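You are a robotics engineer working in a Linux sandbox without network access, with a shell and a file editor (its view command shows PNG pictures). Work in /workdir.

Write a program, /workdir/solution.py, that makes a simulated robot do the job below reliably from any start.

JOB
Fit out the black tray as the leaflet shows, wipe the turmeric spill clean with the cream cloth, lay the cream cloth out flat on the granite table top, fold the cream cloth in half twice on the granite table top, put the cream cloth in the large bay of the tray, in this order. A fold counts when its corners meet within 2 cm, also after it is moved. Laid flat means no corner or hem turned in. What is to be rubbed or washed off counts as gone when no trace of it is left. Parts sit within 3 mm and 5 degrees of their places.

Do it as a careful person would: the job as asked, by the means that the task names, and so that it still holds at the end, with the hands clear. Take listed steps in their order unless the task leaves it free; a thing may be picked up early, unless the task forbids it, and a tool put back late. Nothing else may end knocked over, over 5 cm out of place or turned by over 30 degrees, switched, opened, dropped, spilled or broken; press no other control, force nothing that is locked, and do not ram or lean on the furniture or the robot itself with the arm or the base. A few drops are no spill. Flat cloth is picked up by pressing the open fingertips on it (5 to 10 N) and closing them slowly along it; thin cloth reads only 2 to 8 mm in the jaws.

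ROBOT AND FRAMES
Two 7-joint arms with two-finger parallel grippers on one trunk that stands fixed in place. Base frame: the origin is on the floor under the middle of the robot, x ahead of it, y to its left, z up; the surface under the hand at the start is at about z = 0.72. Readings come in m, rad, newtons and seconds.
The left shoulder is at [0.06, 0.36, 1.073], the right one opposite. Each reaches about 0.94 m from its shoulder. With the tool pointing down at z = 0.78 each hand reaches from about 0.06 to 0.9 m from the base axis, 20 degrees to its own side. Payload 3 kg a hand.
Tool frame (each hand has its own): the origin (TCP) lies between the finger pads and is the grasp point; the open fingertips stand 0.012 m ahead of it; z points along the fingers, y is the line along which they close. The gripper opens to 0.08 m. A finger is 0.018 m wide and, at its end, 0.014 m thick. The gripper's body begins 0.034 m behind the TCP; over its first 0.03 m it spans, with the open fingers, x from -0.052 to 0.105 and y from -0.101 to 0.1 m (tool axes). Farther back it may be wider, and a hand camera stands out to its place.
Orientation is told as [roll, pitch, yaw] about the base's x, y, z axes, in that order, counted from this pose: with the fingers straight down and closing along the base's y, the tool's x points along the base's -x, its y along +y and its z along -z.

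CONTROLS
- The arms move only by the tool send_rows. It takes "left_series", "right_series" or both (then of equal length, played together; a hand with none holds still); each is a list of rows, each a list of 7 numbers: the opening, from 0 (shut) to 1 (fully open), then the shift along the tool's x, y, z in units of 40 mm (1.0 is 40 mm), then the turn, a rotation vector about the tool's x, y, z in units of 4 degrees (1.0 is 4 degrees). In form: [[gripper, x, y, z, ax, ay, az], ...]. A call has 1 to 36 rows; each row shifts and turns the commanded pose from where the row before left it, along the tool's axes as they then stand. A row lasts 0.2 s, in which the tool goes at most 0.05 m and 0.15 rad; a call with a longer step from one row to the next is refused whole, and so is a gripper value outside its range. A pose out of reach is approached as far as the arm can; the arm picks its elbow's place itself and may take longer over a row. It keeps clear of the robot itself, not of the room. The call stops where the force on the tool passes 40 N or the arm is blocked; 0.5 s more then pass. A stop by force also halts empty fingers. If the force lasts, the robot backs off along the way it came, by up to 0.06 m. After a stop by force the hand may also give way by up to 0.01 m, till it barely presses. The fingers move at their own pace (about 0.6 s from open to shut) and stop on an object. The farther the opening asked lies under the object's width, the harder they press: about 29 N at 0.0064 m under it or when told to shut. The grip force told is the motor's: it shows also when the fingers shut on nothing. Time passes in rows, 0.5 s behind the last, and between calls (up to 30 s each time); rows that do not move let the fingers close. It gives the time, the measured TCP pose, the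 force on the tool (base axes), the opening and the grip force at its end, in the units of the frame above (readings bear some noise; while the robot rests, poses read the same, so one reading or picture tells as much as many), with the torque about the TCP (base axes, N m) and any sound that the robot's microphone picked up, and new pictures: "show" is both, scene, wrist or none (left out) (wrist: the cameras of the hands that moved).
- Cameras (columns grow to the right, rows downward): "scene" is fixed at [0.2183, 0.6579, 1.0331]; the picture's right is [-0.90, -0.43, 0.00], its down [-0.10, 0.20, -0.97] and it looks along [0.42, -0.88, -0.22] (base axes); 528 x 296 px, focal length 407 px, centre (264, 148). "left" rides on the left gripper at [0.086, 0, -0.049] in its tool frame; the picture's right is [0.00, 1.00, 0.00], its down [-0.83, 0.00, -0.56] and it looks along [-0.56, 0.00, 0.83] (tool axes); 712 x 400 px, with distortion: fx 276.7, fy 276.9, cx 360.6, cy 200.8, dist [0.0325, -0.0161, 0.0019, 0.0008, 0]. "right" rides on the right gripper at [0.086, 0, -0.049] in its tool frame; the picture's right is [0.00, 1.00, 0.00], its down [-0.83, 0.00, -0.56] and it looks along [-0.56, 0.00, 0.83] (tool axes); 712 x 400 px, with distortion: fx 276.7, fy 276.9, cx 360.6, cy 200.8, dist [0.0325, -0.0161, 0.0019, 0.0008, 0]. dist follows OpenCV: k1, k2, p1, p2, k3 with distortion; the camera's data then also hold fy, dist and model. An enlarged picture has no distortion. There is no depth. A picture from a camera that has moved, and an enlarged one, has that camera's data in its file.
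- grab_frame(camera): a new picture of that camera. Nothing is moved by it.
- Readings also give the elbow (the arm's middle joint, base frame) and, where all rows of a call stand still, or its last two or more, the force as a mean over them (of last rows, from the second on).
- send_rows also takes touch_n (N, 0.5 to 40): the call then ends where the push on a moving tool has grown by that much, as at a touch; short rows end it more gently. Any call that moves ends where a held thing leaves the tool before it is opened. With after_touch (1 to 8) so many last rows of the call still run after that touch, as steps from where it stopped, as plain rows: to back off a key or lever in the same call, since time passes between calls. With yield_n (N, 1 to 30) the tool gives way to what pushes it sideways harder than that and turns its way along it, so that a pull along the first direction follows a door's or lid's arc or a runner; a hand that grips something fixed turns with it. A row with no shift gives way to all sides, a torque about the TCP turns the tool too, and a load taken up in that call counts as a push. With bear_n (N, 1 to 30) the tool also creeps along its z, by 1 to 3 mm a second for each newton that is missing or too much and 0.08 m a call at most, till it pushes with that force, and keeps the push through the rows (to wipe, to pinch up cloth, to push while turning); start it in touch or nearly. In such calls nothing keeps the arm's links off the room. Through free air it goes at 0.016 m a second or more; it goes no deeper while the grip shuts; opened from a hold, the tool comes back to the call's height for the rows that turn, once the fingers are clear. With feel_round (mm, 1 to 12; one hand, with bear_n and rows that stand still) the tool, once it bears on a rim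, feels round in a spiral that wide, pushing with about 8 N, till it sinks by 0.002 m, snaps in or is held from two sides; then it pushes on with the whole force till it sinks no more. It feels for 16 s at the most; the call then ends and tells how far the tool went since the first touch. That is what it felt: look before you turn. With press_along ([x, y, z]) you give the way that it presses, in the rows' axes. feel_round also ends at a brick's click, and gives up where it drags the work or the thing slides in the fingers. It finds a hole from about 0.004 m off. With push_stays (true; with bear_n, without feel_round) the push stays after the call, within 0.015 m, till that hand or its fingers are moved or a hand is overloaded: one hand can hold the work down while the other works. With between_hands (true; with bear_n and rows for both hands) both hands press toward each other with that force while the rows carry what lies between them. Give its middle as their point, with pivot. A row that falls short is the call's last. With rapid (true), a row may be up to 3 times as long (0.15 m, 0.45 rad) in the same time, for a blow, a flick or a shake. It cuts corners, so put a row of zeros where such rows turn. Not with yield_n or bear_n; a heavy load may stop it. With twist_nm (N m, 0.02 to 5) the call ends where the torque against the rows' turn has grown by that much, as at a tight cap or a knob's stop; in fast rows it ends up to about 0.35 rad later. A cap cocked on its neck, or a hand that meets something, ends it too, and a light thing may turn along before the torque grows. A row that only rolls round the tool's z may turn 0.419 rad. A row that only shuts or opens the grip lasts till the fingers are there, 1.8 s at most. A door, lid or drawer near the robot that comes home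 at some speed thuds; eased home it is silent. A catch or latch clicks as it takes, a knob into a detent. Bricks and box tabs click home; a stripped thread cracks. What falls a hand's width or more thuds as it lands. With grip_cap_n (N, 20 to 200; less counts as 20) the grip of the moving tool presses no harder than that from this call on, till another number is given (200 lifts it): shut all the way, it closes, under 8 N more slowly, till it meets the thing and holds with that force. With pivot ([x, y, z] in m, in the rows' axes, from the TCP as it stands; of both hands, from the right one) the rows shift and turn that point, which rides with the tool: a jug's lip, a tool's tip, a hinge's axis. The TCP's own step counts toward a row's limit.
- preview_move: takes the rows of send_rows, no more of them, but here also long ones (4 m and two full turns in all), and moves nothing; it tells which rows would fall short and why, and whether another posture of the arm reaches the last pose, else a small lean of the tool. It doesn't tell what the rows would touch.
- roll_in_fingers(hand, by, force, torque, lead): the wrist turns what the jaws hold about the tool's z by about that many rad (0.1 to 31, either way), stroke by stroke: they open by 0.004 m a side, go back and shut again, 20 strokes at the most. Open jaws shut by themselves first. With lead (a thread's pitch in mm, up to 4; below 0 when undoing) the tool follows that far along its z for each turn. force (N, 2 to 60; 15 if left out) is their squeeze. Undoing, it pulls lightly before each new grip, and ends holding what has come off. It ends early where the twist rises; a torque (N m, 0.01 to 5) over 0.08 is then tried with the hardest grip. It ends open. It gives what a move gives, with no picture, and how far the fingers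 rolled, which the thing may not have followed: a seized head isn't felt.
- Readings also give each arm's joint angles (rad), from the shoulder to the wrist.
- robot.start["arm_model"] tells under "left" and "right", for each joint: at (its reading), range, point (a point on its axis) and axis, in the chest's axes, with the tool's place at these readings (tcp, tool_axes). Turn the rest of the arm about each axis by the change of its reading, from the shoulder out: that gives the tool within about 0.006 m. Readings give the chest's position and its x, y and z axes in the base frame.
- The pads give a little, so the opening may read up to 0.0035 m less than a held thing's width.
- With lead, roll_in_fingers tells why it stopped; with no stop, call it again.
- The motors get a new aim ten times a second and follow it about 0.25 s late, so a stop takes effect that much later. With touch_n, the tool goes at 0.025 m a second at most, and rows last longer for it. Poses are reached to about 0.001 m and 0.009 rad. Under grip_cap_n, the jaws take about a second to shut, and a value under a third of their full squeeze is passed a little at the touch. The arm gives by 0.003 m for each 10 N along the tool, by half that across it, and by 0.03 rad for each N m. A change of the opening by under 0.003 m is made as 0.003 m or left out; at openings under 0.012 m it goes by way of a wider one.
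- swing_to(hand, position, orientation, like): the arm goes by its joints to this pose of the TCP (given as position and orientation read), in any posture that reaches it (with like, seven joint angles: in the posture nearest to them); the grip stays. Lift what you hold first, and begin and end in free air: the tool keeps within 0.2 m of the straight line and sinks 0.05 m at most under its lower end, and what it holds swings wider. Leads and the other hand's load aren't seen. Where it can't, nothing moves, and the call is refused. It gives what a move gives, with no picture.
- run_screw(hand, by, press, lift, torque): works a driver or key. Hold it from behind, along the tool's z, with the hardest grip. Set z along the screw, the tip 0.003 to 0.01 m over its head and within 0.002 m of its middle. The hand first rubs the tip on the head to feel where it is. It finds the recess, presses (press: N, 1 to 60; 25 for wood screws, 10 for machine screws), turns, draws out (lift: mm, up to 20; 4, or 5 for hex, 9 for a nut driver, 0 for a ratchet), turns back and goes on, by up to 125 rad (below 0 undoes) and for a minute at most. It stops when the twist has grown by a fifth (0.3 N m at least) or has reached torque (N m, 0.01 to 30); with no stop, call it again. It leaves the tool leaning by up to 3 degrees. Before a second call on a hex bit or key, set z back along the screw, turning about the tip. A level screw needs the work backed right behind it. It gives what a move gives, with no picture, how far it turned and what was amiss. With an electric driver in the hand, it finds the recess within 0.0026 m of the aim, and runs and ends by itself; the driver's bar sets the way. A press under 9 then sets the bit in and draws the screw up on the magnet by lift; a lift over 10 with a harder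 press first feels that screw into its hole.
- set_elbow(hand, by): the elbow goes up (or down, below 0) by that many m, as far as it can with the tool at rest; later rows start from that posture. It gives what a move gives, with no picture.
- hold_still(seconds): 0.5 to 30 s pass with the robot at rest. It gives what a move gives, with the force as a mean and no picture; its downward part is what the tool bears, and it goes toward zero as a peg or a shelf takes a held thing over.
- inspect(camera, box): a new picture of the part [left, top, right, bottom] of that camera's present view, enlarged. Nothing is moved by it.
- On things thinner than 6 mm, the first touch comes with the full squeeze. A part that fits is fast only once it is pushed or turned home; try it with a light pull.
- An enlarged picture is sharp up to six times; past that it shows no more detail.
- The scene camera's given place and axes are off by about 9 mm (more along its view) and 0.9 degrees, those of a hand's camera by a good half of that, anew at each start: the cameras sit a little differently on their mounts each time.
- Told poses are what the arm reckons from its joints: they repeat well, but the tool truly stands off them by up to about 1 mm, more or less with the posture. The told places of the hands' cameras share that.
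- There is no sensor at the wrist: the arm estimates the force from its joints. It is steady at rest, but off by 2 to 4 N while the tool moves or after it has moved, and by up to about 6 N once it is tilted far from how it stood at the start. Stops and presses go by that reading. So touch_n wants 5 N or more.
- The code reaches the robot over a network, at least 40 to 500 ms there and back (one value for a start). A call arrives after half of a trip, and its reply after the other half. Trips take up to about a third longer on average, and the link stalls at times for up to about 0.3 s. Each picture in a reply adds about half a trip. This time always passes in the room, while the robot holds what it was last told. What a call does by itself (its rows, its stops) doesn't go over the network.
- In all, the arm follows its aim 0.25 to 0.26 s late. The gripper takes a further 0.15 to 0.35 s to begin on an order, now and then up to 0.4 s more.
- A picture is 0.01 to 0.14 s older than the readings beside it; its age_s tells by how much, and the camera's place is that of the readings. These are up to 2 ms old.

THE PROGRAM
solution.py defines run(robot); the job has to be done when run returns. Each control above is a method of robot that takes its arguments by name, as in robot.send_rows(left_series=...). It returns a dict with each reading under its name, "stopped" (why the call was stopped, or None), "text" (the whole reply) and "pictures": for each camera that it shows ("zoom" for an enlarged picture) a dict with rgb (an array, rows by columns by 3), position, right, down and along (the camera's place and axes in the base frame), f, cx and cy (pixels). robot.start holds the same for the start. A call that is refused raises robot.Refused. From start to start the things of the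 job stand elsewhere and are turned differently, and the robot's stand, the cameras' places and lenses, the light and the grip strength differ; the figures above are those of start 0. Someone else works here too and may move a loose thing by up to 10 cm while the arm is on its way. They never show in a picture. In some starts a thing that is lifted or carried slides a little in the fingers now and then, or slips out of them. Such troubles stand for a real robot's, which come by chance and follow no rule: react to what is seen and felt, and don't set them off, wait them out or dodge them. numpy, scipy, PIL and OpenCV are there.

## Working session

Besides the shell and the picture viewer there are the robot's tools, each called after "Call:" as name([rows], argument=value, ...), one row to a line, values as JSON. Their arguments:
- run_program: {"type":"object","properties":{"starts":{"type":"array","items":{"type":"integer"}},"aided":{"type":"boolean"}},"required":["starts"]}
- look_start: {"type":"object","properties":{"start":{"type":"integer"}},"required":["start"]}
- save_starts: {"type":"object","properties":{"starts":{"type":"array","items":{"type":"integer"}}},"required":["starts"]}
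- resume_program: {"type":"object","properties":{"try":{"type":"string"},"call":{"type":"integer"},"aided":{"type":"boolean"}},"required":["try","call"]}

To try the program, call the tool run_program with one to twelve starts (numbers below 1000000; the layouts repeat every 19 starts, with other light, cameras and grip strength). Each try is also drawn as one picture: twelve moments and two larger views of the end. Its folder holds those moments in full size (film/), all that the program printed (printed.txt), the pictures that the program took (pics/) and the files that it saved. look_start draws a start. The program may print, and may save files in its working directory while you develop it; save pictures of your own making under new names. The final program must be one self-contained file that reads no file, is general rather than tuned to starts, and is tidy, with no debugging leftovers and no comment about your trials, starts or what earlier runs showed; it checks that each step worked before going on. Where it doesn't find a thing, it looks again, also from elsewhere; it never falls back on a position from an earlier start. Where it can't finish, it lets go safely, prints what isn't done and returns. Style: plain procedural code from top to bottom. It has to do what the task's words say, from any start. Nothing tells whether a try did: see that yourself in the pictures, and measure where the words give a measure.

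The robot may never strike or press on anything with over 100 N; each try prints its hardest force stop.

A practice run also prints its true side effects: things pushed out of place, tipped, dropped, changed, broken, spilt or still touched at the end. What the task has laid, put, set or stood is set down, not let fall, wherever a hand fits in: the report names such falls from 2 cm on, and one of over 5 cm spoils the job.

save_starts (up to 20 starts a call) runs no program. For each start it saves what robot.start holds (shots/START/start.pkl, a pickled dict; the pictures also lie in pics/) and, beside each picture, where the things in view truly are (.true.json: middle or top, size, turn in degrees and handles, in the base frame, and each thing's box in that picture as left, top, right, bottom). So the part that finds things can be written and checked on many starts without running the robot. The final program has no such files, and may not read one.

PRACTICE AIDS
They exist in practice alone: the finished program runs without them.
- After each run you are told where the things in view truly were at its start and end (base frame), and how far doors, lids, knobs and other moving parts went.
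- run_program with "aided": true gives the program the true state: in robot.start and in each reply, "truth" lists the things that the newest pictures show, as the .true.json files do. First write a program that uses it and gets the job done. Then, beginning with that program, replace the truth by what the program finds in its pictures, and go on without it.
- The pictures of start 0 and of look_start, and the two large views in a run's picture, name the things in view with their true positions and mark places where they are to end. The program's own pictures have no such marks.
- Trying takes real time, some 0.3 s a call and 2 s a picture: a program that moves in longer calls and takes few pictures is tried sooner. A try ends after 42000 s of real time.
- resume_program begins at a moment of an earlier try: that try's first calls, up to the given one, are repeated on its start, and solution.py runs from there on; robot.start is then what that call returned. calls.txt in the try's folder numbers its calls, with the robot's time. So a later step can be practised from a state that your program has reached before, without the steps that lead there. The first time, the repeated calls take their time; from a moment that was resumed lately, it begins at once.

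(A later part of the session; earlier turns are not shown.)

```bash
cd /workdir && cat src/30_parts.py src/90_run.py
```

```text
# ---------------------------------------------------------------- looking round

def rest_pose(hand):
    return np.array([0.36, 0.38 * SIDE[hand], TABLE + 0.3]), tool()


def park(*hands):
    away = [hand for hand in hands if np.linalg.norm(pose(hand)[0] - rest_pose(hand)[0]) > 0.02]
    for hand in away:
        rise(hand, TRAVEL)
    if away:
        follow({hand: [rest_pose(hand)] for hand in away})


def look_from(hand, position, axes):
    """Bring a hand's camera somewhere, keeping high on the way, and take a picture."""
    rise(hand, min(position[2], TRAVEL))
    move(hand, position, axes, settle=1)
    return look(hand)


def survey():
    """Views over the whole table, taken one by one for as long as more are asked for."""
    for hand, x, y, lean in (("right", 0.46, -0.2, -0.15), ("left", 0.46, 0.2, -0.15),
                             ("right", 0.5, -0.05, 0.4), ("right", 0.6, -0.35, 0.2),
                             ("left", 0.55, 0.3, 0.4)):
        park(OTHER[hand])
        yield look_from(hand, (x, y, TABLE + 0.32), tool(0, lean))


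def calibrate():
    """Learn how each hand camera sits from views of the granite, and find the leaflet."""
    stations = (((0.60, 0.20, 0.28), 0.0, 0.45), ((0.58, 0.36, 0.18), 1.5, 0.0),
                ((0.42, 0.19, 0.18), 2.7, 0.0), ((0.36, 0.36, 0.18), 0.5, 0.0),
                ((0.46, 0.20, 0.32), 0.0, -0.15))
    pictures = {hand: [] for hand in HANDS}
    for (x, y, height), inward, lean in stations:
        follow({hand: [(np.array([x, y * SIDE[hand], TABLE + height]),
                        tool(-inward * SIDE[hand], lean))] for hand in HANDS},
               settle=2, show="wrist")
        for hand in HANDS:
            pictures[hand].insert(0, state["reading"]["pictures"][hand])
    views = []
    for hand in HANDS:
        state["mount"][hand], state["grey"][hand] = fit_mount(pictures[hand], (0.5, 0.22 * SIDE[hand]))
        log("mount", state["mount"][hand], state["grey"][hand])
        views.append(hand_view(hand, pictures[hand][0]))
    more = survey()
    while (leaflet := find_leaflet(views)) is None:
        views.append(next(more, None))
        if views[-1] is None:
            raise RuntimeError("the leaflet was not found")
    state["leaflet"] = leaflet
    log("leaflet", leaflet[0])
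    for view in views:
        note_things(view)


def note_things(view):
    """Remember where a view shows the parts that are still loose, and an unknown tray."""
    for name in PARTS:
        if name not in state["seated"]:
            state["parts"][name] = find_part(view, name) or state["parts"].get(name)
    if state["tray"] is None:
        state["tray"] = find_tray(view)


def locate_tray():
    """Measure the tray from close above its small bay; search for it if it is not there."""
    views = survey()
    park("left")
    while True:
        tray = state["tray"]
        if tray is not None:
            over = placed(tray, (0.135, 0.005, 0.12))
            view = look_from("right", over, tool(easy_yaw("right", over, heading(tray[1][:, 0]))))
            state["tray"] = refine_tray(view, tray)
            if state["tray"] is not None:
                return
        view = next(views, None)
        if view is None:
            raise RuntimeError("the tray was not found")
        note_things(view)


def locate_part(name):
    """Where a part was last seen; it is searched for if that is not known."""
    views = survey()
    while state["parts"].get(name) is None:
        view = next(views, None)
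        if view is None:
            raise RuntimeError(f"the {name} was not found standing upright")
        note_things(view)
    return state["parts"][name]


# ---------------------------------------------------------------- fitting out the tray

def hand_outline(width):
    """Points on the outside of a hand with its jaws so far apart, in tool axes."""
    fingers = [(x, side * (width / 2 + y), z) for x in (-0.009, 0, 0.009) for side in (1, -1)
               for y, z in ((0, TIP), (0.014, TIP), (0.016, -0.01), (0.027, -0.028))]
    body = [(x, y, -0.035) for x in (-0.03, 0.03) for y in np.linspace(-0.101, 0.101, 9)]
    camera = [(0.105, y, -0.035) for y in (-0.025, 0.025)]
    return np.array(fingers + body + camera)


def plan_grasp(name, frame):
    """The plainest grasp that is in reach and clear of the part's neighbours."""
    size, depth = PARTS[name]["size"], PARTS[name]["depth"]
    top = placed(frame, size[2] * UP)
    yaws = heading(frame[1][:, 0]) + np.arange(0, 2 * np.pi, np.pi / (12 if name == "tub" else 1))
    options = []
    for lean, roll in ((0, 0), (0.25, 0), (-0.25, 0), (0.5, 0), (-0.5, 0),
                       (0, 0.15), (0, -0.15), (0, 0.3), (0, -0.3)):
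        for hand in HANDS:
            for yaw in yaws:
                axes = tool(yaw, lean) @ Rotation.from_euler("x", roll).as_matrix()
                direct = hand == "right" and lean == roll == 0
                sunk = depth if direct else min(0.014 + 0.02 * abs(roll), size[2] - 0.045 * abs(roll))
                position = top + (TIP - sunk) * UP
                if not all(reachable(hand, position + lift * UP, axes) for lift in (0, 0.07)):
                    continue
                for width in (size[1] + 0.018, size[1] + 0.008):
                    points = placed((position, axes), hand_outline(width))
                    gap = min([leaflet_gap(points).min()]
                              + [box_gap(other, PARTS[n]["size"], points).min()
                                 for n, other in state["parts"].items() if n != name and other])
                    cost = (2 * (not direct) + 2 * abs(lean) + 8 * abs(roll) - 10 * width
                            + 0.2 * abs(wrist_twist(hand, position, yaw))
                            + 2000 * max(0, 0.004 - gap))
                    options.append({"cost": cost, "hand": hand, "position": position, "axes": axes,
                                    "width": width, "direct": direct, "roll": roll, "gap": gap})
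    best = min(options, key=lambda option: option["cost"], default=None)
    if best is None or best["gap"] < -0.008:
        raise RuntimeError(f"the {name} lies where no hand can take it")
    return best


def pick_part(name):
    """Take hold of a part. Gives the grasp, or None where the part was not as expected."""
    frame = locate_part(name)
    for _ in range(4):
        grasp = plan_grasp(name, frame)
        hand = grasp["hand"]
        log("grasp", name, {k: v for k, v in grasp.items() if k != "axes"}, tool_yaw(grasp["axes"]))
        park(OTHER[hand])
        state["grip"][hand] = JAW
        over = grasp["position"] + 0.06 * UP
        if np.linalg.norm(pose(hand)[0] - over) > 0.05:
            rise(hand, TRAVEL)
            move(hand, at(over, TRAVEL), grasp["axes"])
        view = look_from(hand, over, grasp["axes"])
        state["parts"][name] = None
        note_things(view)
        before, frame = frame, state["parts"][name]
        if frame is None:
            return None
        turn = 0 if name == "tub" else wrap(heading(frame[1][:, 0]) - heading(before[1][:, 0]), np.pi)
        if np.linalg.norm(frame[0] - before[0]) < 0.012 and abs(turn) < 0.15:
            break
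    else:
        return None
    position, axes = grasp["position"] + frame[0] - before[0], spin(turn) @ grasp["axes"]
    state["grip"][hand] = grasp["width"]
    move(hand, position + 0.028 * UP, axes, settle=1)
    move(hand, position, axes, speed=0.03, touch_n=10)
    landed = pose(hand)[0][2] < position[2] + 0.004
    if landed:
        set_jaws([hand], 0.0, rows=1, grip_cap_n=25)
        state["reading"] = state["robot"].hold_still(seconds=0.5)
    state["parts"][name] = None
    if not (landed and holds_part(hand, name)):
        let_go(hand)
        return None
    position, axes = pose(hand)
    upright = axes.T @ spin(tool_yaw(axes))
    upright = Rotation.from_euler("x", grasp["roll"]).as_matrix() @ upright
    top = within((position, axes), placed(frame, PARTS[name]["size"][2] * UP)) * [1, 0, 1]
    return {**grasp, "held": (top - upright[:, 2] * PARTS[name]["size"][2], upright)}


def holds_part(hand, name):
    return -0.014 < opening(hand) - PARTS[name]["size"][1] < 0.005


def let_go(hand, width=JAW):
    set_jaws([hand], width, rows=1)
    move(hand, pose(hand)[0] + 0.03 * UP, speed=0.08)


def measure_hold(hand, name, held, view):
    """How a part sits in the fingers now, as a frame in tool axes; None if it is not there."""
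    hand_frame = pose(hand)
    frame = placed(hand_frame, held[0]), hand_frame[1] @ held[1]
    near = silhouette(view, placed(frame, standing_box(PARTS[name]["size"])))
    patches = [patch for patch in part_patches(view, name) if near[patch].mean() > 0.5]
    if not patches or not holds_part(hand, name):
        return None
    freedom = (0.006, 0.001, 0.004, 0.005, 0.08, 1e-4 if name == "tub" else 0.01)
    for _ in range(2):
        frame, error, cut = fit_outline(view, np.any(patches, axis=0), name, frame, freedom)
    now = within(hand_frame, frame[0]), hand_frame[1].T @ frame[1]
    log("hold", name, held[0], now[0], Rotation.from_matrix(held[1].T @ now[1]).as_rotvec(), error, cut)
    return now if error < 0.0015 else held


def hand_pose_for(frame, held):
    """The pose of the hand that brings a held part to a frame."""
    axes = frame[1] @ held[1].T
    return frame[0] - axes @ held[0], axes


def carry(hand, name, held, goal):
    """Carry a part low over the table and round the leaflet, to just above a frame."""
    position, axes = pose(hand)
    start = placed((position, axes), held[0])
    lane = min(start[0], goal[0][0], state["leaflet"][0][0] - 0.11)
    route = np.array([start, (lane, start[1], 0), (lane, goal[0][1], 0), goal[0]])
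    height = TABLE + 0.044
    tub = state["parts"].get("tub")
    if name != "tub":
        way = np.concatenate([np.linspace(a, b, 20) for a, b in zip(route, route[1:])])
        if tub is None or np.linalg.norm((way - tub[0])[:, :2], axis=1).min() < 0.095:
            height = TABLE + 0.06
    turns = [axes @ held[1]] * 2 + [goal[1]] * 2
    poses = [hand_pose_for((at(point, height), turn), held) for point, turn in zip(route, turns)]
    move(hand, *poses[0], speed=0.08)
    return holds_part(hand, name) and follow({hand: poses[1:]}, speed=0.15, settle=1)


def lower_part(hand, held, goal, clearance):
    """Lower a held part onto a frame till it touches; gives the height at which it stands."""
    position, axes = hand_pose_for(goal, held)
    for _ in range(2):
        move(hand, position + clearance * UP, axes, speed=0.08, settle=2)
    move(hand, position - 0.002 * UP, axes, speed=0.01, touch_n=7)
    return pose(hand)[0][2] - position[2]


def free_spot(hand):
    """A frame on bare granite where both hands reach well."""
    grid = make_grid((0.5, 0.0), (0.22, 0.25), 0.004)
    points = np.dstack([grid_points(grid), np.full(grid["shape"], TABLE)])
    free = state["bare"].copy()
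    for name, frame in state["parts"].items():
        if frame is not None:
            free &= box_gap(frame, PARTS[name]["size"], points) > 0.005
    room = ndimage.distance_transform_edt(np.pad(free, 1))[1:-1, 1:-1] * grid["step"]
    cost = np.linalg.norm(points[..., :2] - (0.55, 0.0), axis=2) + 10 * np.maximum(0, 0.085 - room)
    return frame_on_table(points.reshape(-1, 3)[cost.argmin()], 0.0)


def map_bare_granite():
    grid = make_grid((0.5, 0.0), (0.22, 0.25), 0.004)
    park("left")
    rgb, seen = top_view(look_from("right", (0.36, 0.0, TABLE + 0.32), tool(0, 0.1)), grid)
    _, saturation, value = hsv_of(rgb)
    state["bare"] = seen & ~morph((saturation > 0.1) | (value < 0.6), cv2.MORPH_OPEN, 1)


def seat_of(name):
    return placed(state["tray"], PARTS[name]["seat"]), state["tray"][1] @ spin(np.pi / 2)


def press_home(name):
    """Push a part down with the fingertips on its top."""
    seat = seat_of(name)
    top = placed(seat, PARTS[name]["size"][2] * UP)
    set_jaws(["right"], 0.034, rows=1)
    move("right", top + (TIP + 0.013) * UP, speed=0.08)
    move("right", top + (TIP - 0.003) * UP, speed=0.015, touch_n=6)
    log("press", pose("right")[0][2] - TIP - top[2])
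    if pose("right")[0][2] - TIP - top[2] < 0.007:
        play({"right": [pose("right")] * 8}, bear_n=28)
    log("press", pose("right")[0][2] - TIP - top[2])
    move("right", top + 0.04 * UP, speed=0.08)


def part_is_seated(name):
    """Look at a part from above its seat and measure how it sits."""
    seat = seat_of(name)
    over = placed(seat, (PARTS[name]["size"][2] + 0.07) * UP)
    state["grip"]["right"] = JAW
    view = look_from("right", over, tool(easy_yaw("right", over, heading(seat[1][:, 0]))))
    frame = find_part(view, name, seat[0][2])
    if frame is None:
        return False
    turn = 0 if name == "tub" else wrap(heading(frame[1][:, 0]) - heading(seat[1][:, 0]), np.pi)
    log("seated", name, frame[0] - seat[0], np.degrees(turn), tray_in_place(view, state["tray"]))
    return np.linalg.norm(frame[0] - seat[0]) < 0.0022 and abs(turn) < np.radians(3)


def seat_part(name, held):
    """Bring the part in the right hand to its seat and let go of it there."""
    seat = seat_of(name)
    if abs(wrist_twist("right", seat[0], heading(seat[1][:, 0]))) > np.pi / 2:
        seat = seat[0], seat[1] @ spin(np.pi)
    if carry("right", name, held, seat):
        view = look("right")
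        log(tray_in_place(view, state["tray"]))
        held = measure_hold("right", name, held, view)
    else:
        held = None
    if held is None:
        let_go("right")
        return False
    standing = lower_part("right", held, seat, 0.006 if name == "scourer" else 0.016)
    log("standing", standing)
    if standing > 0.007:
        play({"right": [pose("right")] * 4}, bear_n=10, feel_round=4)
    let_go("right", PARTS[name]["size"][1] + 0.01)
    if name != "scourer":
        press_home(name)
    return part_is_seated(name)


def relay_part(name, grasp):
    """Set a part down where the right hand can take it squarely."""
    hand, spot = grasp["hand"], free_spot(grasp["hand"])
    if carry(hand, name, grasp["held"], spot):
        lower_part(hand, grasp["held"], spot, 0.012)
        state["parts"][name] = spot
    let_go(hand)


def fit_out_tray():
    locate_tray()
    for name in PARTS:
        for _ in range(8):
            if not plan_grasp(name, locate_part(name))["direct"]:
                map_bare_granite()
            grasp = pick_part(name)
            if grasp is None:
                continue
            if not grasp["direct"]:
                relay_part(name, grasp)
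            elif seat_part(name, grasp["held"]):
                state["seated"].add(name)
                state["parts"][name] = seat_of(name)
                break
        else:
            raise RuntimeError(f"the {name} would not sit in its place")


def begin(robot):
    state.clear()
    state.update(robot=robot, reading=robot.start, grip={hand: JAW for hand in HANDS},
                 mount={}, grey={}, tray=None, parts={}, seated=set())


def run(robot):
    begin(robot)
    calibrate()
    fit_out_tray()
    park(*HANDS)
    dump_state()
```

```bash
cd /workdir && cat dev/xl2.py dev/wrap.py dev/build.sh dev/resume.py dev/h.py dev/v.sh
```

```text
def tilted(A,d,a):
    return Rotation.from_rotvec(a*at(left_of(d),0)).as_matrix()@A
def pinch(G,w=0.05,F=8,hover=0.79):
    for h in G: state['grip'][h]=w; rise(h,hover)
    follow({h:[(at(p,hover),A)] for h,(p,A) in G.items()})
    follow({h:[(at(p,0.738),A)] for h,(p,A) in G.items()},speed=0.08,settle=1)
    play({h:[(at(p,pose(h)[0][2]),A)]*6 for h,(p,A) in G.items()},bear_n=F)
    for _ in range(3):
        if set_jaws(list(G),0.0,rows=int(np.ceil(max(opening(h) for h in G)/0.006))+1,bear_n=F): break
    log('WIDTH',*[opening(h) for h in G])
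    return min(opening(h) for h in G)
def two(pl,pr,w=0.045,F=8):
    y=heading(pl-pr)-np.pi/2
    return pinch({'left':(pl,tool(y-np.pi/2)),'right':(pr,tool(y+np.pi/2))},w,F)>0.001
def bar(H,P,speed=0.2,settle=0):
    "waypoints (xy,z,way,span,lean)"
    return follow({h:[(at(np.array(p)+SIDE[h]*s/2*direction(a+np.pi/2),z),tilted(tool(a-SIDE[h]*np.pi/2),direction(a),l)) for p,z,a,s,l in P] for h in H},speed,settle)
def barnow(H):
    if len(H)==1: return pose(H[0])[0][:2],tool_yaw(pose(H[0])[1])+SIDE[H[0]]*np.pi/2,0
    l,r=pose('left')[0],pose('right')[0]; m=(l+r)/2
    return m[:2],heading(l-r)-np.pi/2,np.linalg.norm(l-r)+0.002
def corners2(l,r,a=0.028,b=0.016):
    e=unit(l-r); n=-left_of(e)
    return l-b*e+a*n,r+b*e+a*n
def down(h,p,A,z,w=0.0):
    state['grip'][h]=w; rise(h,0.79); move(h,at(p,0.79),A); move(h,at(p,z),speed=0.08,settle=1)
def sweep(h,p,d,L,z=0.737):
    down(h,p,tool(easy_yaw(h,p,heading(d))),z,0.004); move(h,at(p+L*d,z),speed=0.12); rise(h,0.8)
def topshot(Y,tag,X=0.52):
    follow({'left':[(np.array([X,Y+0.03,1.0]),tool(-0.0,0.3))],'right':[(np.array([0.42,-0.22,0.9]),tool(1.2))]},settle=1)
    return cloth_truth(tag,'left')[:,:2]
def slide(h,p,q,turn,w=0.06,F=8):
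    y0=heading(p-shoulder(h)[:2])-SIDE[h]*np.pi/4-turn/2
    down(h,p,tool(y0),0.738,w); play({h:[pose(h)]*5},bear_n=F)
    move(h,at(q,pose(h)[0][2]),tool(y0+turn),speed=0.12,bear_n=F); rise(h,0.8)
def stretch(Y=0.13,lean=0.3,zend=0.75,wopen=0.04):
    H=HANDS; p,a,s=barnow(H)
    if not bar(H,[(p+0.05*direction(a),0.88,a,s,0),((0.46,Y),1.08,0,s,0),((0.33,Y),1.08,0,s,0)],settle=4): raise RuntimeError('lost')
    bar(H,[((0.37,Y),1.045,0,s,0),((0.45,Y),0.99,0,s,0),((0.65,Y),zend+0.03,0,s,lean),((0.685,Y),zend,0,s,lean)])
    set_jaws(H,wopen,rows=1); bar(H,[((0.71,Y),0.82,0,s,lean/2)],0.12)
    return topshot(Y,'free')
def drape(H,end,way,l,tag,lean=0.15,zend=0.745,floor=TABLE,run_in=0.08,wopen=0.06):
    p,a,s=barnow(H); d=direction(way); end=np.array(end); z=floor+TIP+l
    p0=end-(l+0.03+run_in)*d
    bar(H,[(p,z+0.015,a,s,0)],0.12)
    bar(H,[(p0,z+0.015,way,s,0)],0.15,settle=3); cloth_truth('hung'+tag)
    bar(H,[(p0+run_in*d,z-0.015,way,s,0),(end-0.025*d,zend+0.015,way,s,lean),(end,zend,way,s,lean)],0.12); cloth_truth('laid'+tag,H[-1])
    set_jaws(H,wopen,rows=1); bar(H,[(end+0.005*d,zend+0.075,way,s,0)],0.1)
def smooth(l,r,z,back=0.07,inset=0.012):
    "stroke outward over the far corners l, r"
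    a=heading(l-r)-np.pi/2; d=direction(a); p=(l+r)/2; s=np.linalg.norm(l-r)-2*inset
    for h in HANDS: state['grip'][h]=0.0; rise(h,0.79)
    bar(HANDS,[(p-back*d,0.79,a,s,0)],0.15); bar(HANDS,[(p-back*d,z+0.001,a,s,0)],0.08,settle=1)
    bar(HANDS,[(p-back*d,z,a,s,0),(p+0.012*d,z,a,s,0),(p+0.02*d,z+0.01,a,s,0)],0.07); bar(HANDS,[(p+0.02*d,0.8,a,s,0)])
def foldover(goal,way,bite,H,lean=0.3,zend=0.752,wopen=0.08,tag=''):
    p,t,s=barnow(HANDS); d=direction(way); g=goal-bite*d; z=0.735
    P=[(p+(g-p)*u,zz,t+(way-t)*u,s,lean*u) for u,zz in ((0.1,z+0.45*H),(0.3,z+0.88*H),(0.55,z+H),(0.8,z+0.68*H),(1,zend))]
    if not bar(HANDS,P[:2],0.12): return False
    cloth_truth('up'+tag,'left')
    if not bar(HANDS,P[2:],0.12,settle=1): return False
    cloth_truth('laid'+tag,'left')
    set_jaws(HANDS,wopen,rows=1); bar(HANDS,[(g+0.01*d,0.8,way,s,lean/2)],0.1)
    return True
def unpinch(h,w,z=0.742):
    move(h,at(pose(h)[0],z),speed=0.06,settle=1); play({h:[pose(h)]*5},bear_n=6)
    set_jaws([h],w,rows=5,bear_n=6); rise(h,0.81,0.1)
def wedge_grip(h,tip,out,a=0.025):
    "camera outside the corner, looking in along the bisector"
    return tip-a*out,tool(heading(-out))
def close_anchored(G,F=8,step=0.006):
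    "G: hand -> direction toward the finger that stays"
    for _ in range(3):
        n=int(np.ceil(max(opening(h) for h in G)/step))+1
        T={h:[(pose(h)[0]+at(d,0)*opening(h)/2*np.clip((i-0.5)/n,0,1),pose(h)[1],opening(h)*max(0,1-i/n)) for i in range(1,n+3)] for h,d in G.items()}
        if play(T,bear_n=F): break
    log('WIDTH',*[opening(h) for h in G])
def land(G,w,F=8,hover=0.79,z=0.738):
    for h in G: state['grip'][h]=w; rise(h,hover)
    follow({h:[(at(p,hover),A)] for h,(p,A) in G.items()})
    follow({h:[(at(p,z),A)] for h,(p,A) in G.items()},speed=0.08,settle=1)
    play({h:[(at(p,pose(h)[0][2]),A)]*6 for h,(p,A) in G.items()},bear_n=F)
def strip():
    c=cloth_truth('start')[:,:2]; n,f=(c[1]+c[2])/2,(c[0]+c[3])/2
    if n[0]>f[0]: n,f=f,n
    d=unit(f-n); return n,f,d,left_of(d)
def both(tag):
    look('right'); return cloth_truth(tag,'left')[:,:2]
def final(f,tag='end'):
    for h in HANDS: rise(h,0.82); state['grip'][h]=JAW
    follow({'left':[(at(f+[0.0,-0.04],0.86),tool(0,0.3))],'right':[(np.array([0.42,-0.22,0.9]),tool(1.2))]},settle=1); return cloth_truth(tag,'left')[:,:2]
def spread(G,d,roll=0.06,F=6,n=6):
    "rear finger pins, front finger strokes by opening; G: hand -> start of the closed tips"
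    G={h:(p,tilted(tool(heading(d)-SIDE[h]*np.pi/2),d,-roll)) for h,p in G.items()}
    land(G,0.0,F,z=0.74)
    play({h:[(pose(h)[0]+at(d,0)*0.04*min(1,i/n),pose(h)[1],JAW*min(1,i/n)) for i in range(1,n+3)] for h in G},bear_n=F)
    follow({h:[(pose(h)[0]+at(d*x,z),pose(h)[1]) for x,z in ((0,0.004),(0.025,0.006),(0.03,0.055))] for h in G},0.1)
def fold2(H,n,d,e,w,a,roll,lean,zend,b):
    G={h:(n+a*d-b[h]*e,tilted(tool(heading(d)-SIDE[h]*np.pi/2),d,-roll)) for h in H}
    land(G,w,8,z=0.74); close_anchored({h:d for h in H}); c=cloth_truth('pinched')[:,:2]; f=(c[1]+c[2])/2
    p,t,s=barnow(H); g=p+(f-n)-2*(a+w/2)*d+0.004*d; z=0.735; Hh=0.075
    P=[(p+(g-p)*u,zz,t,s,lean*u) for u,zz in ((0.1,z+0.45*Hh),(0.3,z+0.88*Hh),(0.55,z+Hh),(0.8,z+0.75*Hh),(1,zend))]
    bar(H,P,0.12,settle=1); cloth_truth('laid','left')
    set_jaws(H,0.08,rows=1); bar(H,[(g+0.01*d,0.8,t,s,0)],0.1); cloth_truth('rel','left')
    return f
def pin_release(H,d,F=6,lift=0.003,L=0.05,n=5,tag=''):
    play({h:[pose(h)]*5 for h in H},bear_n=F); cloth_truth('pinned'+tag)
    play({h:[(pose(h)[0]+at(d,0)*0.038*np.clip((i-0.5)/n,0,1),pose(h)[1],JAW*min(1,i/n)) for i in range(1,n+3)] for h in H},bear_n=F); cloth_truth('open'+tag,H[0])
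    follow({h:[(pose(h)[0]+at(d*x,z),pose(h)[1]) for x,z in ((0,lift),(0.001,lift),(L,lift),(L+0.005,0.055))] for h in H},0.08); cloth_truth('rel'+tag,H[0])
def fold3(H,n,d,e,w,a,roll,b,extra=0.004,Hh=0.075,rollend=0.05,F=8):
    G={h:(n+a*d-b[h]*e,tilted(tool(heading(d)-SIDE[h]*np.pi/2),d,-roll)) for h in H}
    land(G,w,F,z=0.74); close_anchored({h:d for h in H},F); c=cloth_truth('pinched')[:,:2]; f=c[np.argsort(c@d)[2:]].mean(0)
    p,t,s=barnow(H); g=p+((f-n)@d-2*(a+w/2)+extra)*d; z=0.735
    P=[(p+(g-p)*u,zz,t,s,l) for u,zz,l in ((0.1,z+0.45*Hh,0),(0.3,z+0.88*Hh,0),(0.55,z+Hh,0),(0.8,z+0.7*Hh,0),(1,0.757,-rollend),(1,0.742,-rollend))]
    bar(H,P,0.12,settle=1); cloth_truth('laid','left')
    return f
def tip_pose(p,z,d,roll,yaw=None):
    "pose with the middle of the fingertips at (p,z); roll<0: fingers point along d"
    A=tilted(tool(heading(d)+np.pi/2 if yaw is None else yaw),d,roll); return at(p,z)-TIP*A[:,2],A
def edge_clamp(x,Y,roll=1.1,w=0.06,out=0.005):
    h='left'; d=np.array([0,-1.0]); p,A=tip_pose((x,Y+out),TABLE+0.003,d,-roll); up=A[:,1]*np.sign(A[2,1])
    def at_w(w): return p+(w/2*up-UP*w*0.55),A,w
    state['grip'][h]=w; rise(h,0.82); q=at_w(w)[0]+[0,0.055,0]
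    follow({h:[(at(q,0.82),A),(q,A)]}); move(h,at_w(w)[0],A,speed=0.08,settle=1); cloth_truth('under',h)
    play({h:[at_w(max(0,w*(1-i/7))) for i in range(1,11)]}); log('WIDTH',opening(h))
    return cloth_truth('clamped',h)[:,:2]
def put_strip(x,y,ang):
    for k in range(2):
        c=cloth_truth('strip')[:,:2]; n,f=(c[0]+c[3])/2,(c[1]+c[2])/2; d=unit(f-n); e=left_of(d); D=direction(ang)
        p=n+0.138*d-0.075*e; q=np.array([x,y])-0.14*D-0.075*left_of(D)
        if np.linalg.norm(p-q)>0.004 or abs(wrap(ang-heading(d)))>0.03: slide('left',p,q,wrap(ang-heading(d)),0.07)
    return cloth_truth('put')[:,:2]
def put_flat(x,y,ang):
    "middle of the c2-c3 hem to (x,y)"
    for k in range(3):
        c=cloth_truth('flat')[:,:2]; n,f=(c[0]+c[1])/2,(c[3]+c[2])/2; d=unit(f-n); D=direction(ang)
        if k==0: L=np.linalg.norm(f-n)
        p=n+(L-0.176)*d; q=np.array([x,y])-0.176*D-(0.02*D if k==0 else 0)
        if np.linalg.norm(p-q)<0.003 and abs(wrap(ang-heading(d)))<0.02: break
        slide('left',p,q,wrap(ang-heading(d)),0.08)
    return cloth_truth('put')[:,:2]
def arc_fold(x,Y,g,HH,ZE,R1,rate=0.8):
    h='left'; d=np.array([0,-1.0]); p=np.array([x,Y+0.005]); z=TABLE+0.003
    def P(a): u=(1-np.cos(a))/2; return tip_pose(p+(g-p)*u,z+HH*np.sin(a)+ZE*u,d,-1.1+min(1.1+R1,a*rate))
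    A=np.linspace(0,np.pi,9)
    follow({h:[P(a) for a in A[1:5]]},0.1); cloth_truth('up'); look(h)
    follow({h:[P(a) for a in A[5:]]},0.1); cloth_truth('laid',h)
    set_jaws([h],0.04,rows=2); move(h,pose(h)[0]-0.04*pose(h)[1][:,2],speed=0.08); return cloth_truth('rel',h)[:,:2]
def fold_two(Y,B,SHORT,HH=0.09,ZE=0.028,R1=0.6):
    h='left'; c=cloth_truth('top')[:,:2]; x=c[1,0]+B; c=edge_clamp(x,Y); n,f=(c[1]+c[2])/2,(c[0]+c[3])/2
    return arc_fold(x,Y,np.array([f[0]+B,f[1]+SHORT]),HH,ZE,R1)
def stow(q,W,LIFT,ZP=0.736,bay=np.array([0.6025,-0.485])):
    "q: middle of the crease's outer edge, crease toward -y"
    h='right'; A=tool(0); p=q+[0,W/2-0.006]
    down(h,p,A,ZP,W); cloth_truth('down',h); n=int(W/0.008)
    for _ in range(3):
        w=opening(h); P=pose(h)[0]
        if play({h:[(P+[0,(w/2-0.003)*np.clip((i-0.5)/n,0,1),0],A,w*max(0,1-i/n)) for i in range(1,n+3)]}): break
    log('WIDTH',opening(h)); cloth_truth('held',h); p=pose(h)[0][:2]; g=np.array([bay[0],bay[1]-0.092+(p-q)[1]])
    follow({h:[(at(p-[0,0.015],ZP+LIFT),A),(at([bay[0],bay[1]+0.06],ZP+LIFT),A)]},0.08); cloth_truth('rim',h)
    follow({h:[(at([bay[0],bay[1]-0.0],0.76),A),(at(g-[0,0.012],0.748),A),(at(g,0.744),A)]},0.06,settle=1); cloth_truth('in',h)
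    set_jaws([h],0.05,rows=3); rise(h,0.8,0.08); state['grip'][h]=JAW; move(h,(0.57,-0.485,0.9),tool(0,0.3),settle=1); cloth_truth('stowed',h)
def arc_fold(x,Y,g,HH,ZE,R1,rate=0.8,yawf=0,leanf=0):
    h='left'; d=np.array([0,-1.0]); p=np.array([x,Y+0.005])
    def P(a):
        u=(1-np.cos(a))/2; z=0.003+HH*np.sin(a)+ZE*u
        r=min(R1,a*rate-1.1,0.427+np.arcsin(np.clip((z-0.012)/0.111,-1,1)))
        A=spin(-yawf*np.sin(a)**0.5)@tilted(tool(0,-leanf*np.sin(a)),d,r)
        return at(p+(g-p)*u,TABLE+z)-TIP*A[:,2],A
    A=np.linspace(0,np.pi-1e-6,13)
    follow({h:[P(a) for a in A[1:8]]},0.1); cloth_truth('up',h)
    follow({h:[P(a) for a in A[8:]]},0.1); cloth_truth('laid',h)
    set_jaws([h],0.04,rows=2); move(h,pose(h)[0]-0.04*pose(h)[1][:,2],speed=0.08); return cloth_truth('rel')[:,:2]
def path_fold(x,Y,g,P,wopen=0.04):
    "P: (share, tip height, roll, yaw)"
    h='left'; d=np.array([0,-1.0]); p=np.array([x,Y+0.005]); Q=[]
    for u,z,r,y in P:
        A=spin(-y)@tilted(tool(0),d,r); Q.append((at(p+(g-p)*u,TABLE+z)-TIP*A[:,2],A))
    follow({h:Q[:-1]},0.1); cloth_truth('up',h)
    follow({h:Q[-1:]},0.1); cloth_truth('laid',h)
    set_jaws([h],wopen,rows=2); move(h,pose(h)[0]-0.04*pose(h)[1][:,2],speed=0.08); return cloth_truth('rel')[:,:2]
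RISE=[(0.02,0.026,-0.9,0),(0.15,0.066,-0.47,0),(0.37,0.09,-0.05,0),(0.63,0.09,0.3,0)]
def put_narrow(x,y):
    for k in range(3):
        c=cloth_truth('strip')[:,:2]; n,f=(c[0]+c[1])/2,(c[3]+c[2])/2; d=unit(f-n); e=left_of(d); D=direction(np.pi/2)
        if k==0: L=np.linalg.norm(f-n); log('NOTE L',L)
        p=n+(L-0.176)*d-0.06*e; q=np.array([x,y])-(0.176+0.04*(k==0))*D-0.06*left_of(D)
        if np.linalg.norm(p-q)<0.003 and abs(wrap(np.pi/2-heading(d)))<0.03: break
        slide('left',p,q,wrap(np.pi/2-heading(d)),0.06)
    return cloth_truth('put')[:,:2]
def fold_one(w=0.04,a=0.017,b=0.016,H=0.085):
    c=cloth_truth('flat')[:,:2]
    if not two(*corners2(c[0],c[3],a,b),w=w): return False
    c=cloth_truth('pinched')[:,:2]
    if not foldover((c[1]+c[2])/2,heading(c[1]-c[2])-np.pi/2,a+w/2-0.004,H,tag='1'): return False
    c=both('rel1'); smooth(c[1],c[2],0.737,0.08); state['grip']['left']=JAW; topshot(0.05,'fold1',0.58); return True
def arcP(HH,ZE=0.028,R1=0.6,rate=0.8,yaw=0):
    return [((1-np.cos(a))/2,0.003+HH*np.sin(a)+ZE*(1-np.cos(a))/2,min(R1,a*rate-1.1),yaw*np.sin(a)**0.5) for a in np.linspace(0,np.pi-1e-6,11)[1:]]
LOW=[(0.01,0.022,-0.9,0),(0.06,0.045,-0.5,0),(0.16,0.062,0,0),(0.32,0.07,0.45,0),(0.55,0.07,0.7,0),(0.85,0.055,0.7,0),(1,0.031,0.6,0)]
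def pinned_sweep(p,d,L,z,w,gap=0.115,F=12,pinat=None,tag='',**kw):
    q=p-gap*d if pinat is None else pinat; h='left' if p[1]>q[1] else 'right'; o=OTHER[h]; y=heading(p-q)
    state['grip'][h]=w; state['grip'][o]=0.04
    for k in HANDS: rise(k,0.8)
    follow({h:[(at(p,0.8),tool(y+np.pi))],o:[(at(q,0.8),tool(y))]})
    follow({h:[(at(p,0.74),tool(y+np.pi))],o:[(at(q,0.738),tool(y))]},0.08,settle=1)
    play({o:[pose(o)]*5},bear_n=F,push_stays=True)
    move(h,at(p,z),speed=0.04,settle=1)
    move(h,at(p+L/2*d,z),speed=0.1,**kw); cloth_truth('mid'+tag,h)
    move(h,at(p+L*d,z),speed=0.1); follow({k:[(at(pose(k)[0],0.8),pose(k)[1])] for k in HANDS})
def stow(q,W,LIFT=0.04,OUT=0.005,F=6,roll=0,bay=np.array([0.6025,-0.485]),ZE=0.746):
    "q: middle of the crease's outer edge, crease toward -y"
    h='right'; A=tool(0); p=q+[0,W/2-OUT]; d=np.array([0,1.0])
    land({h:(p,tilted(A,d,-roll))},W,F,z=0.742); cloth_truth('down',h); close_anchored({h:d},F)
    cloth_truth('held',h); p=pose(h)[0][:2]; g=np.array([bay[0],bay[1]-0.086+(p-q)[1]]); ZP=0.739
    follow({h:[(at(p-[0,0.015],ZP+LIFT),A),(at([bay[0],bay[1]+0.06],ZP+LIFT),A)]},0.08); cloth_truth('rim',h)
    follow({h:[(at([bay[0],bay[1]-0.0],0.762),A),(at(g-[0,0.012],0.75),A),(at(g,ZE),A)]},0.06,settle=1); cloth_truth('in',h)
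    set_jaws([h],0.07,rows=3); rise(h,0.8,0.08); state['grip'][h]=JAW; move(h,(0.57,-0.485,0.9),tool(0,0.3),settle=1); cloth_truth('stowed',h)
def stow2(p,W,yaw,F=10,LIFT=0.09,bay=np.array([0.6025,-0.485]),off=np.zeros(2),FO=6):
    h='right'; A=tool(yaw); pinch({h:(p+off,A)},W,F); cloth_truth('held',h)
    follow({h:[(at(p+off,0.739+LIFT),A),(at(bay+off,0.739+LIFT),A)]},0.1); cloth_truth('rim',h)
    move(h,at(bay+off,0.745),speed=0.06,settle=1); play({h:[pose(h)]*5},bear_n=FO); cloth_truth('in')
    set_jaws([h],min(JAW,W+0.005),rows=6,bear_n=FO); rise(h,0.8,0.08); state['grip'][h]=JAW; move(h,(0.57,-0.485,0.87),tool(0,0.3),settle=1); cloth_truth('stowed',h)
def drag_in(inset,A,LIFT=0.04,bay=np.array([0.6025,-0.485]),ZE=0.742):
    h='right'; cloth_truth('held',h); p=pose(h)[0][:2]; g=np.array([bay[0],bay[1]-0.086+inset]); ZP=0.739
    follow({h:[(at(p-[0,0.015],ZP+LIFT),A),(at([bay[0],bay[1]+0.06],ZP+LIFT),A)]},0.08); cloth_truth('rim',h)
    follow({h:[(at([bay[0],bay[1]-0.0],0.765),A),(at(g-[0,0.014],0.765),A),(at(g,0.762),A),(at(g,ZE),A)]},0.06,settle=1); cloth_truth('in')
def end_look():
    h='right'; rise(h,0.8,0.08); state['grip'][h]=JAW; move(h,(0.57,-0.485,0.87),tool(0,0.3),settle=1); cloth_truth('stowed',h)
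def stow3(q,W,IN,F=8):
    h='right'; A=tool(np.pi/2); pinch({h:(q+[0,IN],A)},W,F); drag_in(IN,A)
    set_jaws([h],0.07,rows=3); end_look()
def stow4(q,IN,OUT=0.012,F=6,r0=0.07,r1=0.15):
    h='right'; A=tool(0); d=np.array([0,1.0]); W=IN+OUT; p=q+[0,IN-W/2]
    land({h:(p,tilted(A,d,-r0))},W,F,z=0.742); cloth_truth('down',h); P=pose(h)[0]; n=int(W/0.006)+1
    T=[(P+[0,W/2*np.clip((i-0.5)/n,0,1),0],tilted(A,d,-(r0+(r1-r0)*min(1,i/n))),W*max(0,1-i/n)) for i in range(1,n+3)]
    play({h:T[:n//2]},bear_n=F); look(h); play({h:[(at(t[0],pose(h)[0][2]),t[1],t[2]) for t in T[n//2:]]},bear_n=F); log('WIDTH',opening(h))
    drag_in(IN,A); set_jaws([h],0.08,rows=3); end_look()
def lift_stack(p,Y,LAM,OFF,turn=0,x=0.5):
    h='left'; d=np.array([0,-1.0]); e=direction(-LAM); n=left_of(e)
    slide(h,p,np.array([x,Y+0.026])+OFF*e-0.087*n,turn-LAM,0.06); edge_clamp(x,Y,w=0.07); t=np.array([x,Y+0.005]); P=[]
    for y,z,r in ((0.002,0.025,-0.9),(0.02,0.07,-0.3),(0.075,0.15,0),(0.145,0.21,0)):
        A=spin(-LAM)@tilted(tool(0,-LAM),d,r); P.append((at(t-y*n,TABLE+z)-TIP*A[:,2],A))
    follow({h:P},0.1)
def hand_over(LL,LR,GAP,DZ=0):
    m=np.array([0.5,0.0,0.96]); state['grip']['right']=JAW; A=tool(np.pi/2,-LR); q=m+[0,-GAP,DZ]
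    follow({'left':[(m,tool(-np.pi/2,-LL))],'right':[(q+[0,-0.06,0.05],A)]},0.15,settle=2); both('offered')
    for g in ():
        s=pose('right')[1].T@(q+[0,g,0]-pose('right')[0])/0.04
        log('NOTE',round(GAP-g,3),state['robot'].preview_move(right_series=[[1,*s,0,0,0]])['text'][:110].replace('\n',' '))
    move('right',q,A,speed=0.08,settle=1); cloth_truth('around','right'); set_jaws(['right'],0,rows=6); log('WIDTH',opening('right'))
    set_jaws(['left'],JAW,rows=2); move('left',m+[0,0.06,0.05],speed=0.08); move('left',(0.4,0.3,1.0),tool(-0.9,-0.4)); cloth_truth('taken','left')
def lay_in(LR,OFF,bay=np.array([0.6025,-0.485])):
    h='right'; d=np.array([0,-1.0]); P=[]
    for y,z,r in ((0.22,0.22,0),(0.14,0.16,0),(0.03,0.085,0.1),(-0.055,0.045,0.3),(-0.064,0.034,0.3)):
        A=tilted(tool(0,-LR),d,r); P.append((at(bay+[-OFF,y],TABLE+z)-TIP*A[:,2],A))
    follow({h:P},0.1,settle=1); cloth_truth('in',h)
    set_jaws([h],0.06,rows=2); move(h,pose(h)[0]-0.04*pose(h)[1][:,2],speed=0.08); end_look()


# ---- development wrapper ----
import pickle as _pk, time as _tm, traceback as _tb
_LOGF=[]
def log(*a):
    if not _LOGF: _LOGF.append(open('log.txt','w'))
    with np.printoptions(precision=4,suppress=True,linewidth=200):
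        print(*a,file=_LOGF[0],flush=True)
class _Spy:
    def __init__(s,robot):
        s._r=robot; s.start=robot.start; s.Refused=robot.Refused; s._f=open('calls.pkl','wb'); s.n=0; s.T={}; s.t0=_tm.time()
        s._keep('start',{},robot.start)
    def _keep(s,name,kw,r):
        d={k:v for k,v in r.items() if k!='pictures'}
        d['pictures']={c:{k:v for k,v in p.items() if k!='rgb'} for c,p in (r.get('pictures') or {}).items()}
        _pk.dump((name,kw,d),s._f); s._f.flush()
        for x in r.get('truth') or []: s.T[x['name']]=x
        if 'time' in r and name!='start':
            hs=[h for h in ('left','right') if h+'_series' in kw or kw.get('hand')==h]
            log('  #%d'%s.n,r['time'],name[:5],{k:v for k,v in kw.items() if 'series' not in k and k not in('position','orientation','like')} or '',*['%s %s %s F%s w%s'%(h[0].upper(),r[h+'_position'],r[h+'_orientation'],r[h+'_contact_force'],r[h+'_grip_width']) for h in hs],r['stopped'] or '',*[l for l in r['text'].split('\n') if not l.startswith(('time','left_','right_','chest','stopped')) and 'joints allow' not in l])
        elif name!='start': log('  #%d'%s.n,name,kw.get('camera',''))
    def __getattr__(s,name):
        f=getattr(s._r,name)
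        def g(**kw):
            r=f(**kw); s.n+=1; s._keep(name,kw,r); return r
        return g
_run=run
def run(robot):
    spy=_Spy(robot)
    try: _run(spy)
    except Exception:
        log(_tb.format_exc()); raise
    finally: log('wall',_tm.time()-spy.t0)

def dump_state():
    _pk.dump({k:v for k,v in state.items() if k not in ('robot','reading')},open('state_%d.pkl'%state['robot'].n,'wb'))
#!/bin/bash
# build.sh [extra files]: development build
cd /workdir; cat src/*.py "$@" dev/wrap.py > solution.py; python3 -m py_compile solution.py; date
# resume.py STATE.pkl EXP.py : development build that starts from a dumped state
import sys,pickle,base64,subprocess
b=base64.b64encode(open(sys.argv[1],'rb').read()).decode()
open('/tmp/res.py','w').write('''

def restore(robot):
    import base64,pickle
    begin(robot); state.update(pickle.loads(base64.b64decode("%s")))
    if 'time' not in robot.start: state['reading']=robot.hold_still(seconds=0.5)
    for h in HANDS: state['grip'][h]=0.0 if state['reading'][h+'_finger_force']>5 else opening(h)
def cloth_truth(tag=''):
    r=state['robot'].grab_frame(camera='scene'); t=state['robot'].T['cream cloth']
    log('TRUTH',tag,t['centre'],t['own_corners'],t['lies_open'],t['top_z'],{k:v for k,v in t.items() if k not in ('centre','own_corners','lies_open','top_z','name','corners')},[x for x in r['truth'] if 'spill' in x['name']])
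    return np.array(t['own_corners'])
'''%b+open(sys.argv[2]).read())
subprocess.run(['dev/build.sh','/tmp/res.py'])
import sys,glob,pickle; sys.path.insert(0,'dev')
from mont import mont
from load import *
for f in sorted(glob.glob('src/*.py')): exec(compile(open(f).read(),f,'exec'))
np.set_printoptions(precision=4,suppress=True,linewidth=200)
log=print
CAL=pickle.load(open('dev/cal004.pkl','rb'))
def getview(C,cal,k,h='right'):
    v=make_view(C[k][2]['pictures'][h],*cal[h])
    j=k
    while 'time' not in C[j][2]: j-=1
    state['reading']=C[j][2]
    v['clear']=~finger_shade(v,h)
    return v
def show(rgb,g=80): return np.ascontiguousarray(np.clip(rgb*g,0,255).astype(np.uint8)[::-1,::-1,::-1])
def rawview(C,k,h):
    p=C[k][2]['pictures'][h]; v=make_view(p,np.zeros(6),1.0)
    rgb,seen=top_view(v,make_grid((0.55,0.1),(0.25,0.4),0.004)); c=rgb[seen]; s=c.sum(1); m=np.percentile(s,35); g=np.median(c[abs(s/m-1)<0.2],0)
    return getview(C,{h:(np.zeros(6),g)},k,h)
def tagged(run,tag):
    L=open(f'runs/{run}/log.txt').read().split('\n')
    return [int(L[i-1].split()[0][1:]) for i,l in enumerate(L) if l.startswith('TRUTH '+tag+' ')]
#!/bin/bash
# v.sh FILE 'params': build an experiment with parameters
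echo "KIND='end';W=0.078;A_=0.04;ROLL=0;F_=8;ANCHOR=0;STEP=0.006;$2" > /tmp/p.py; python dev/exp.py dev/xl2.py /tmp/p.py dev/$1.py >/dev/null
```

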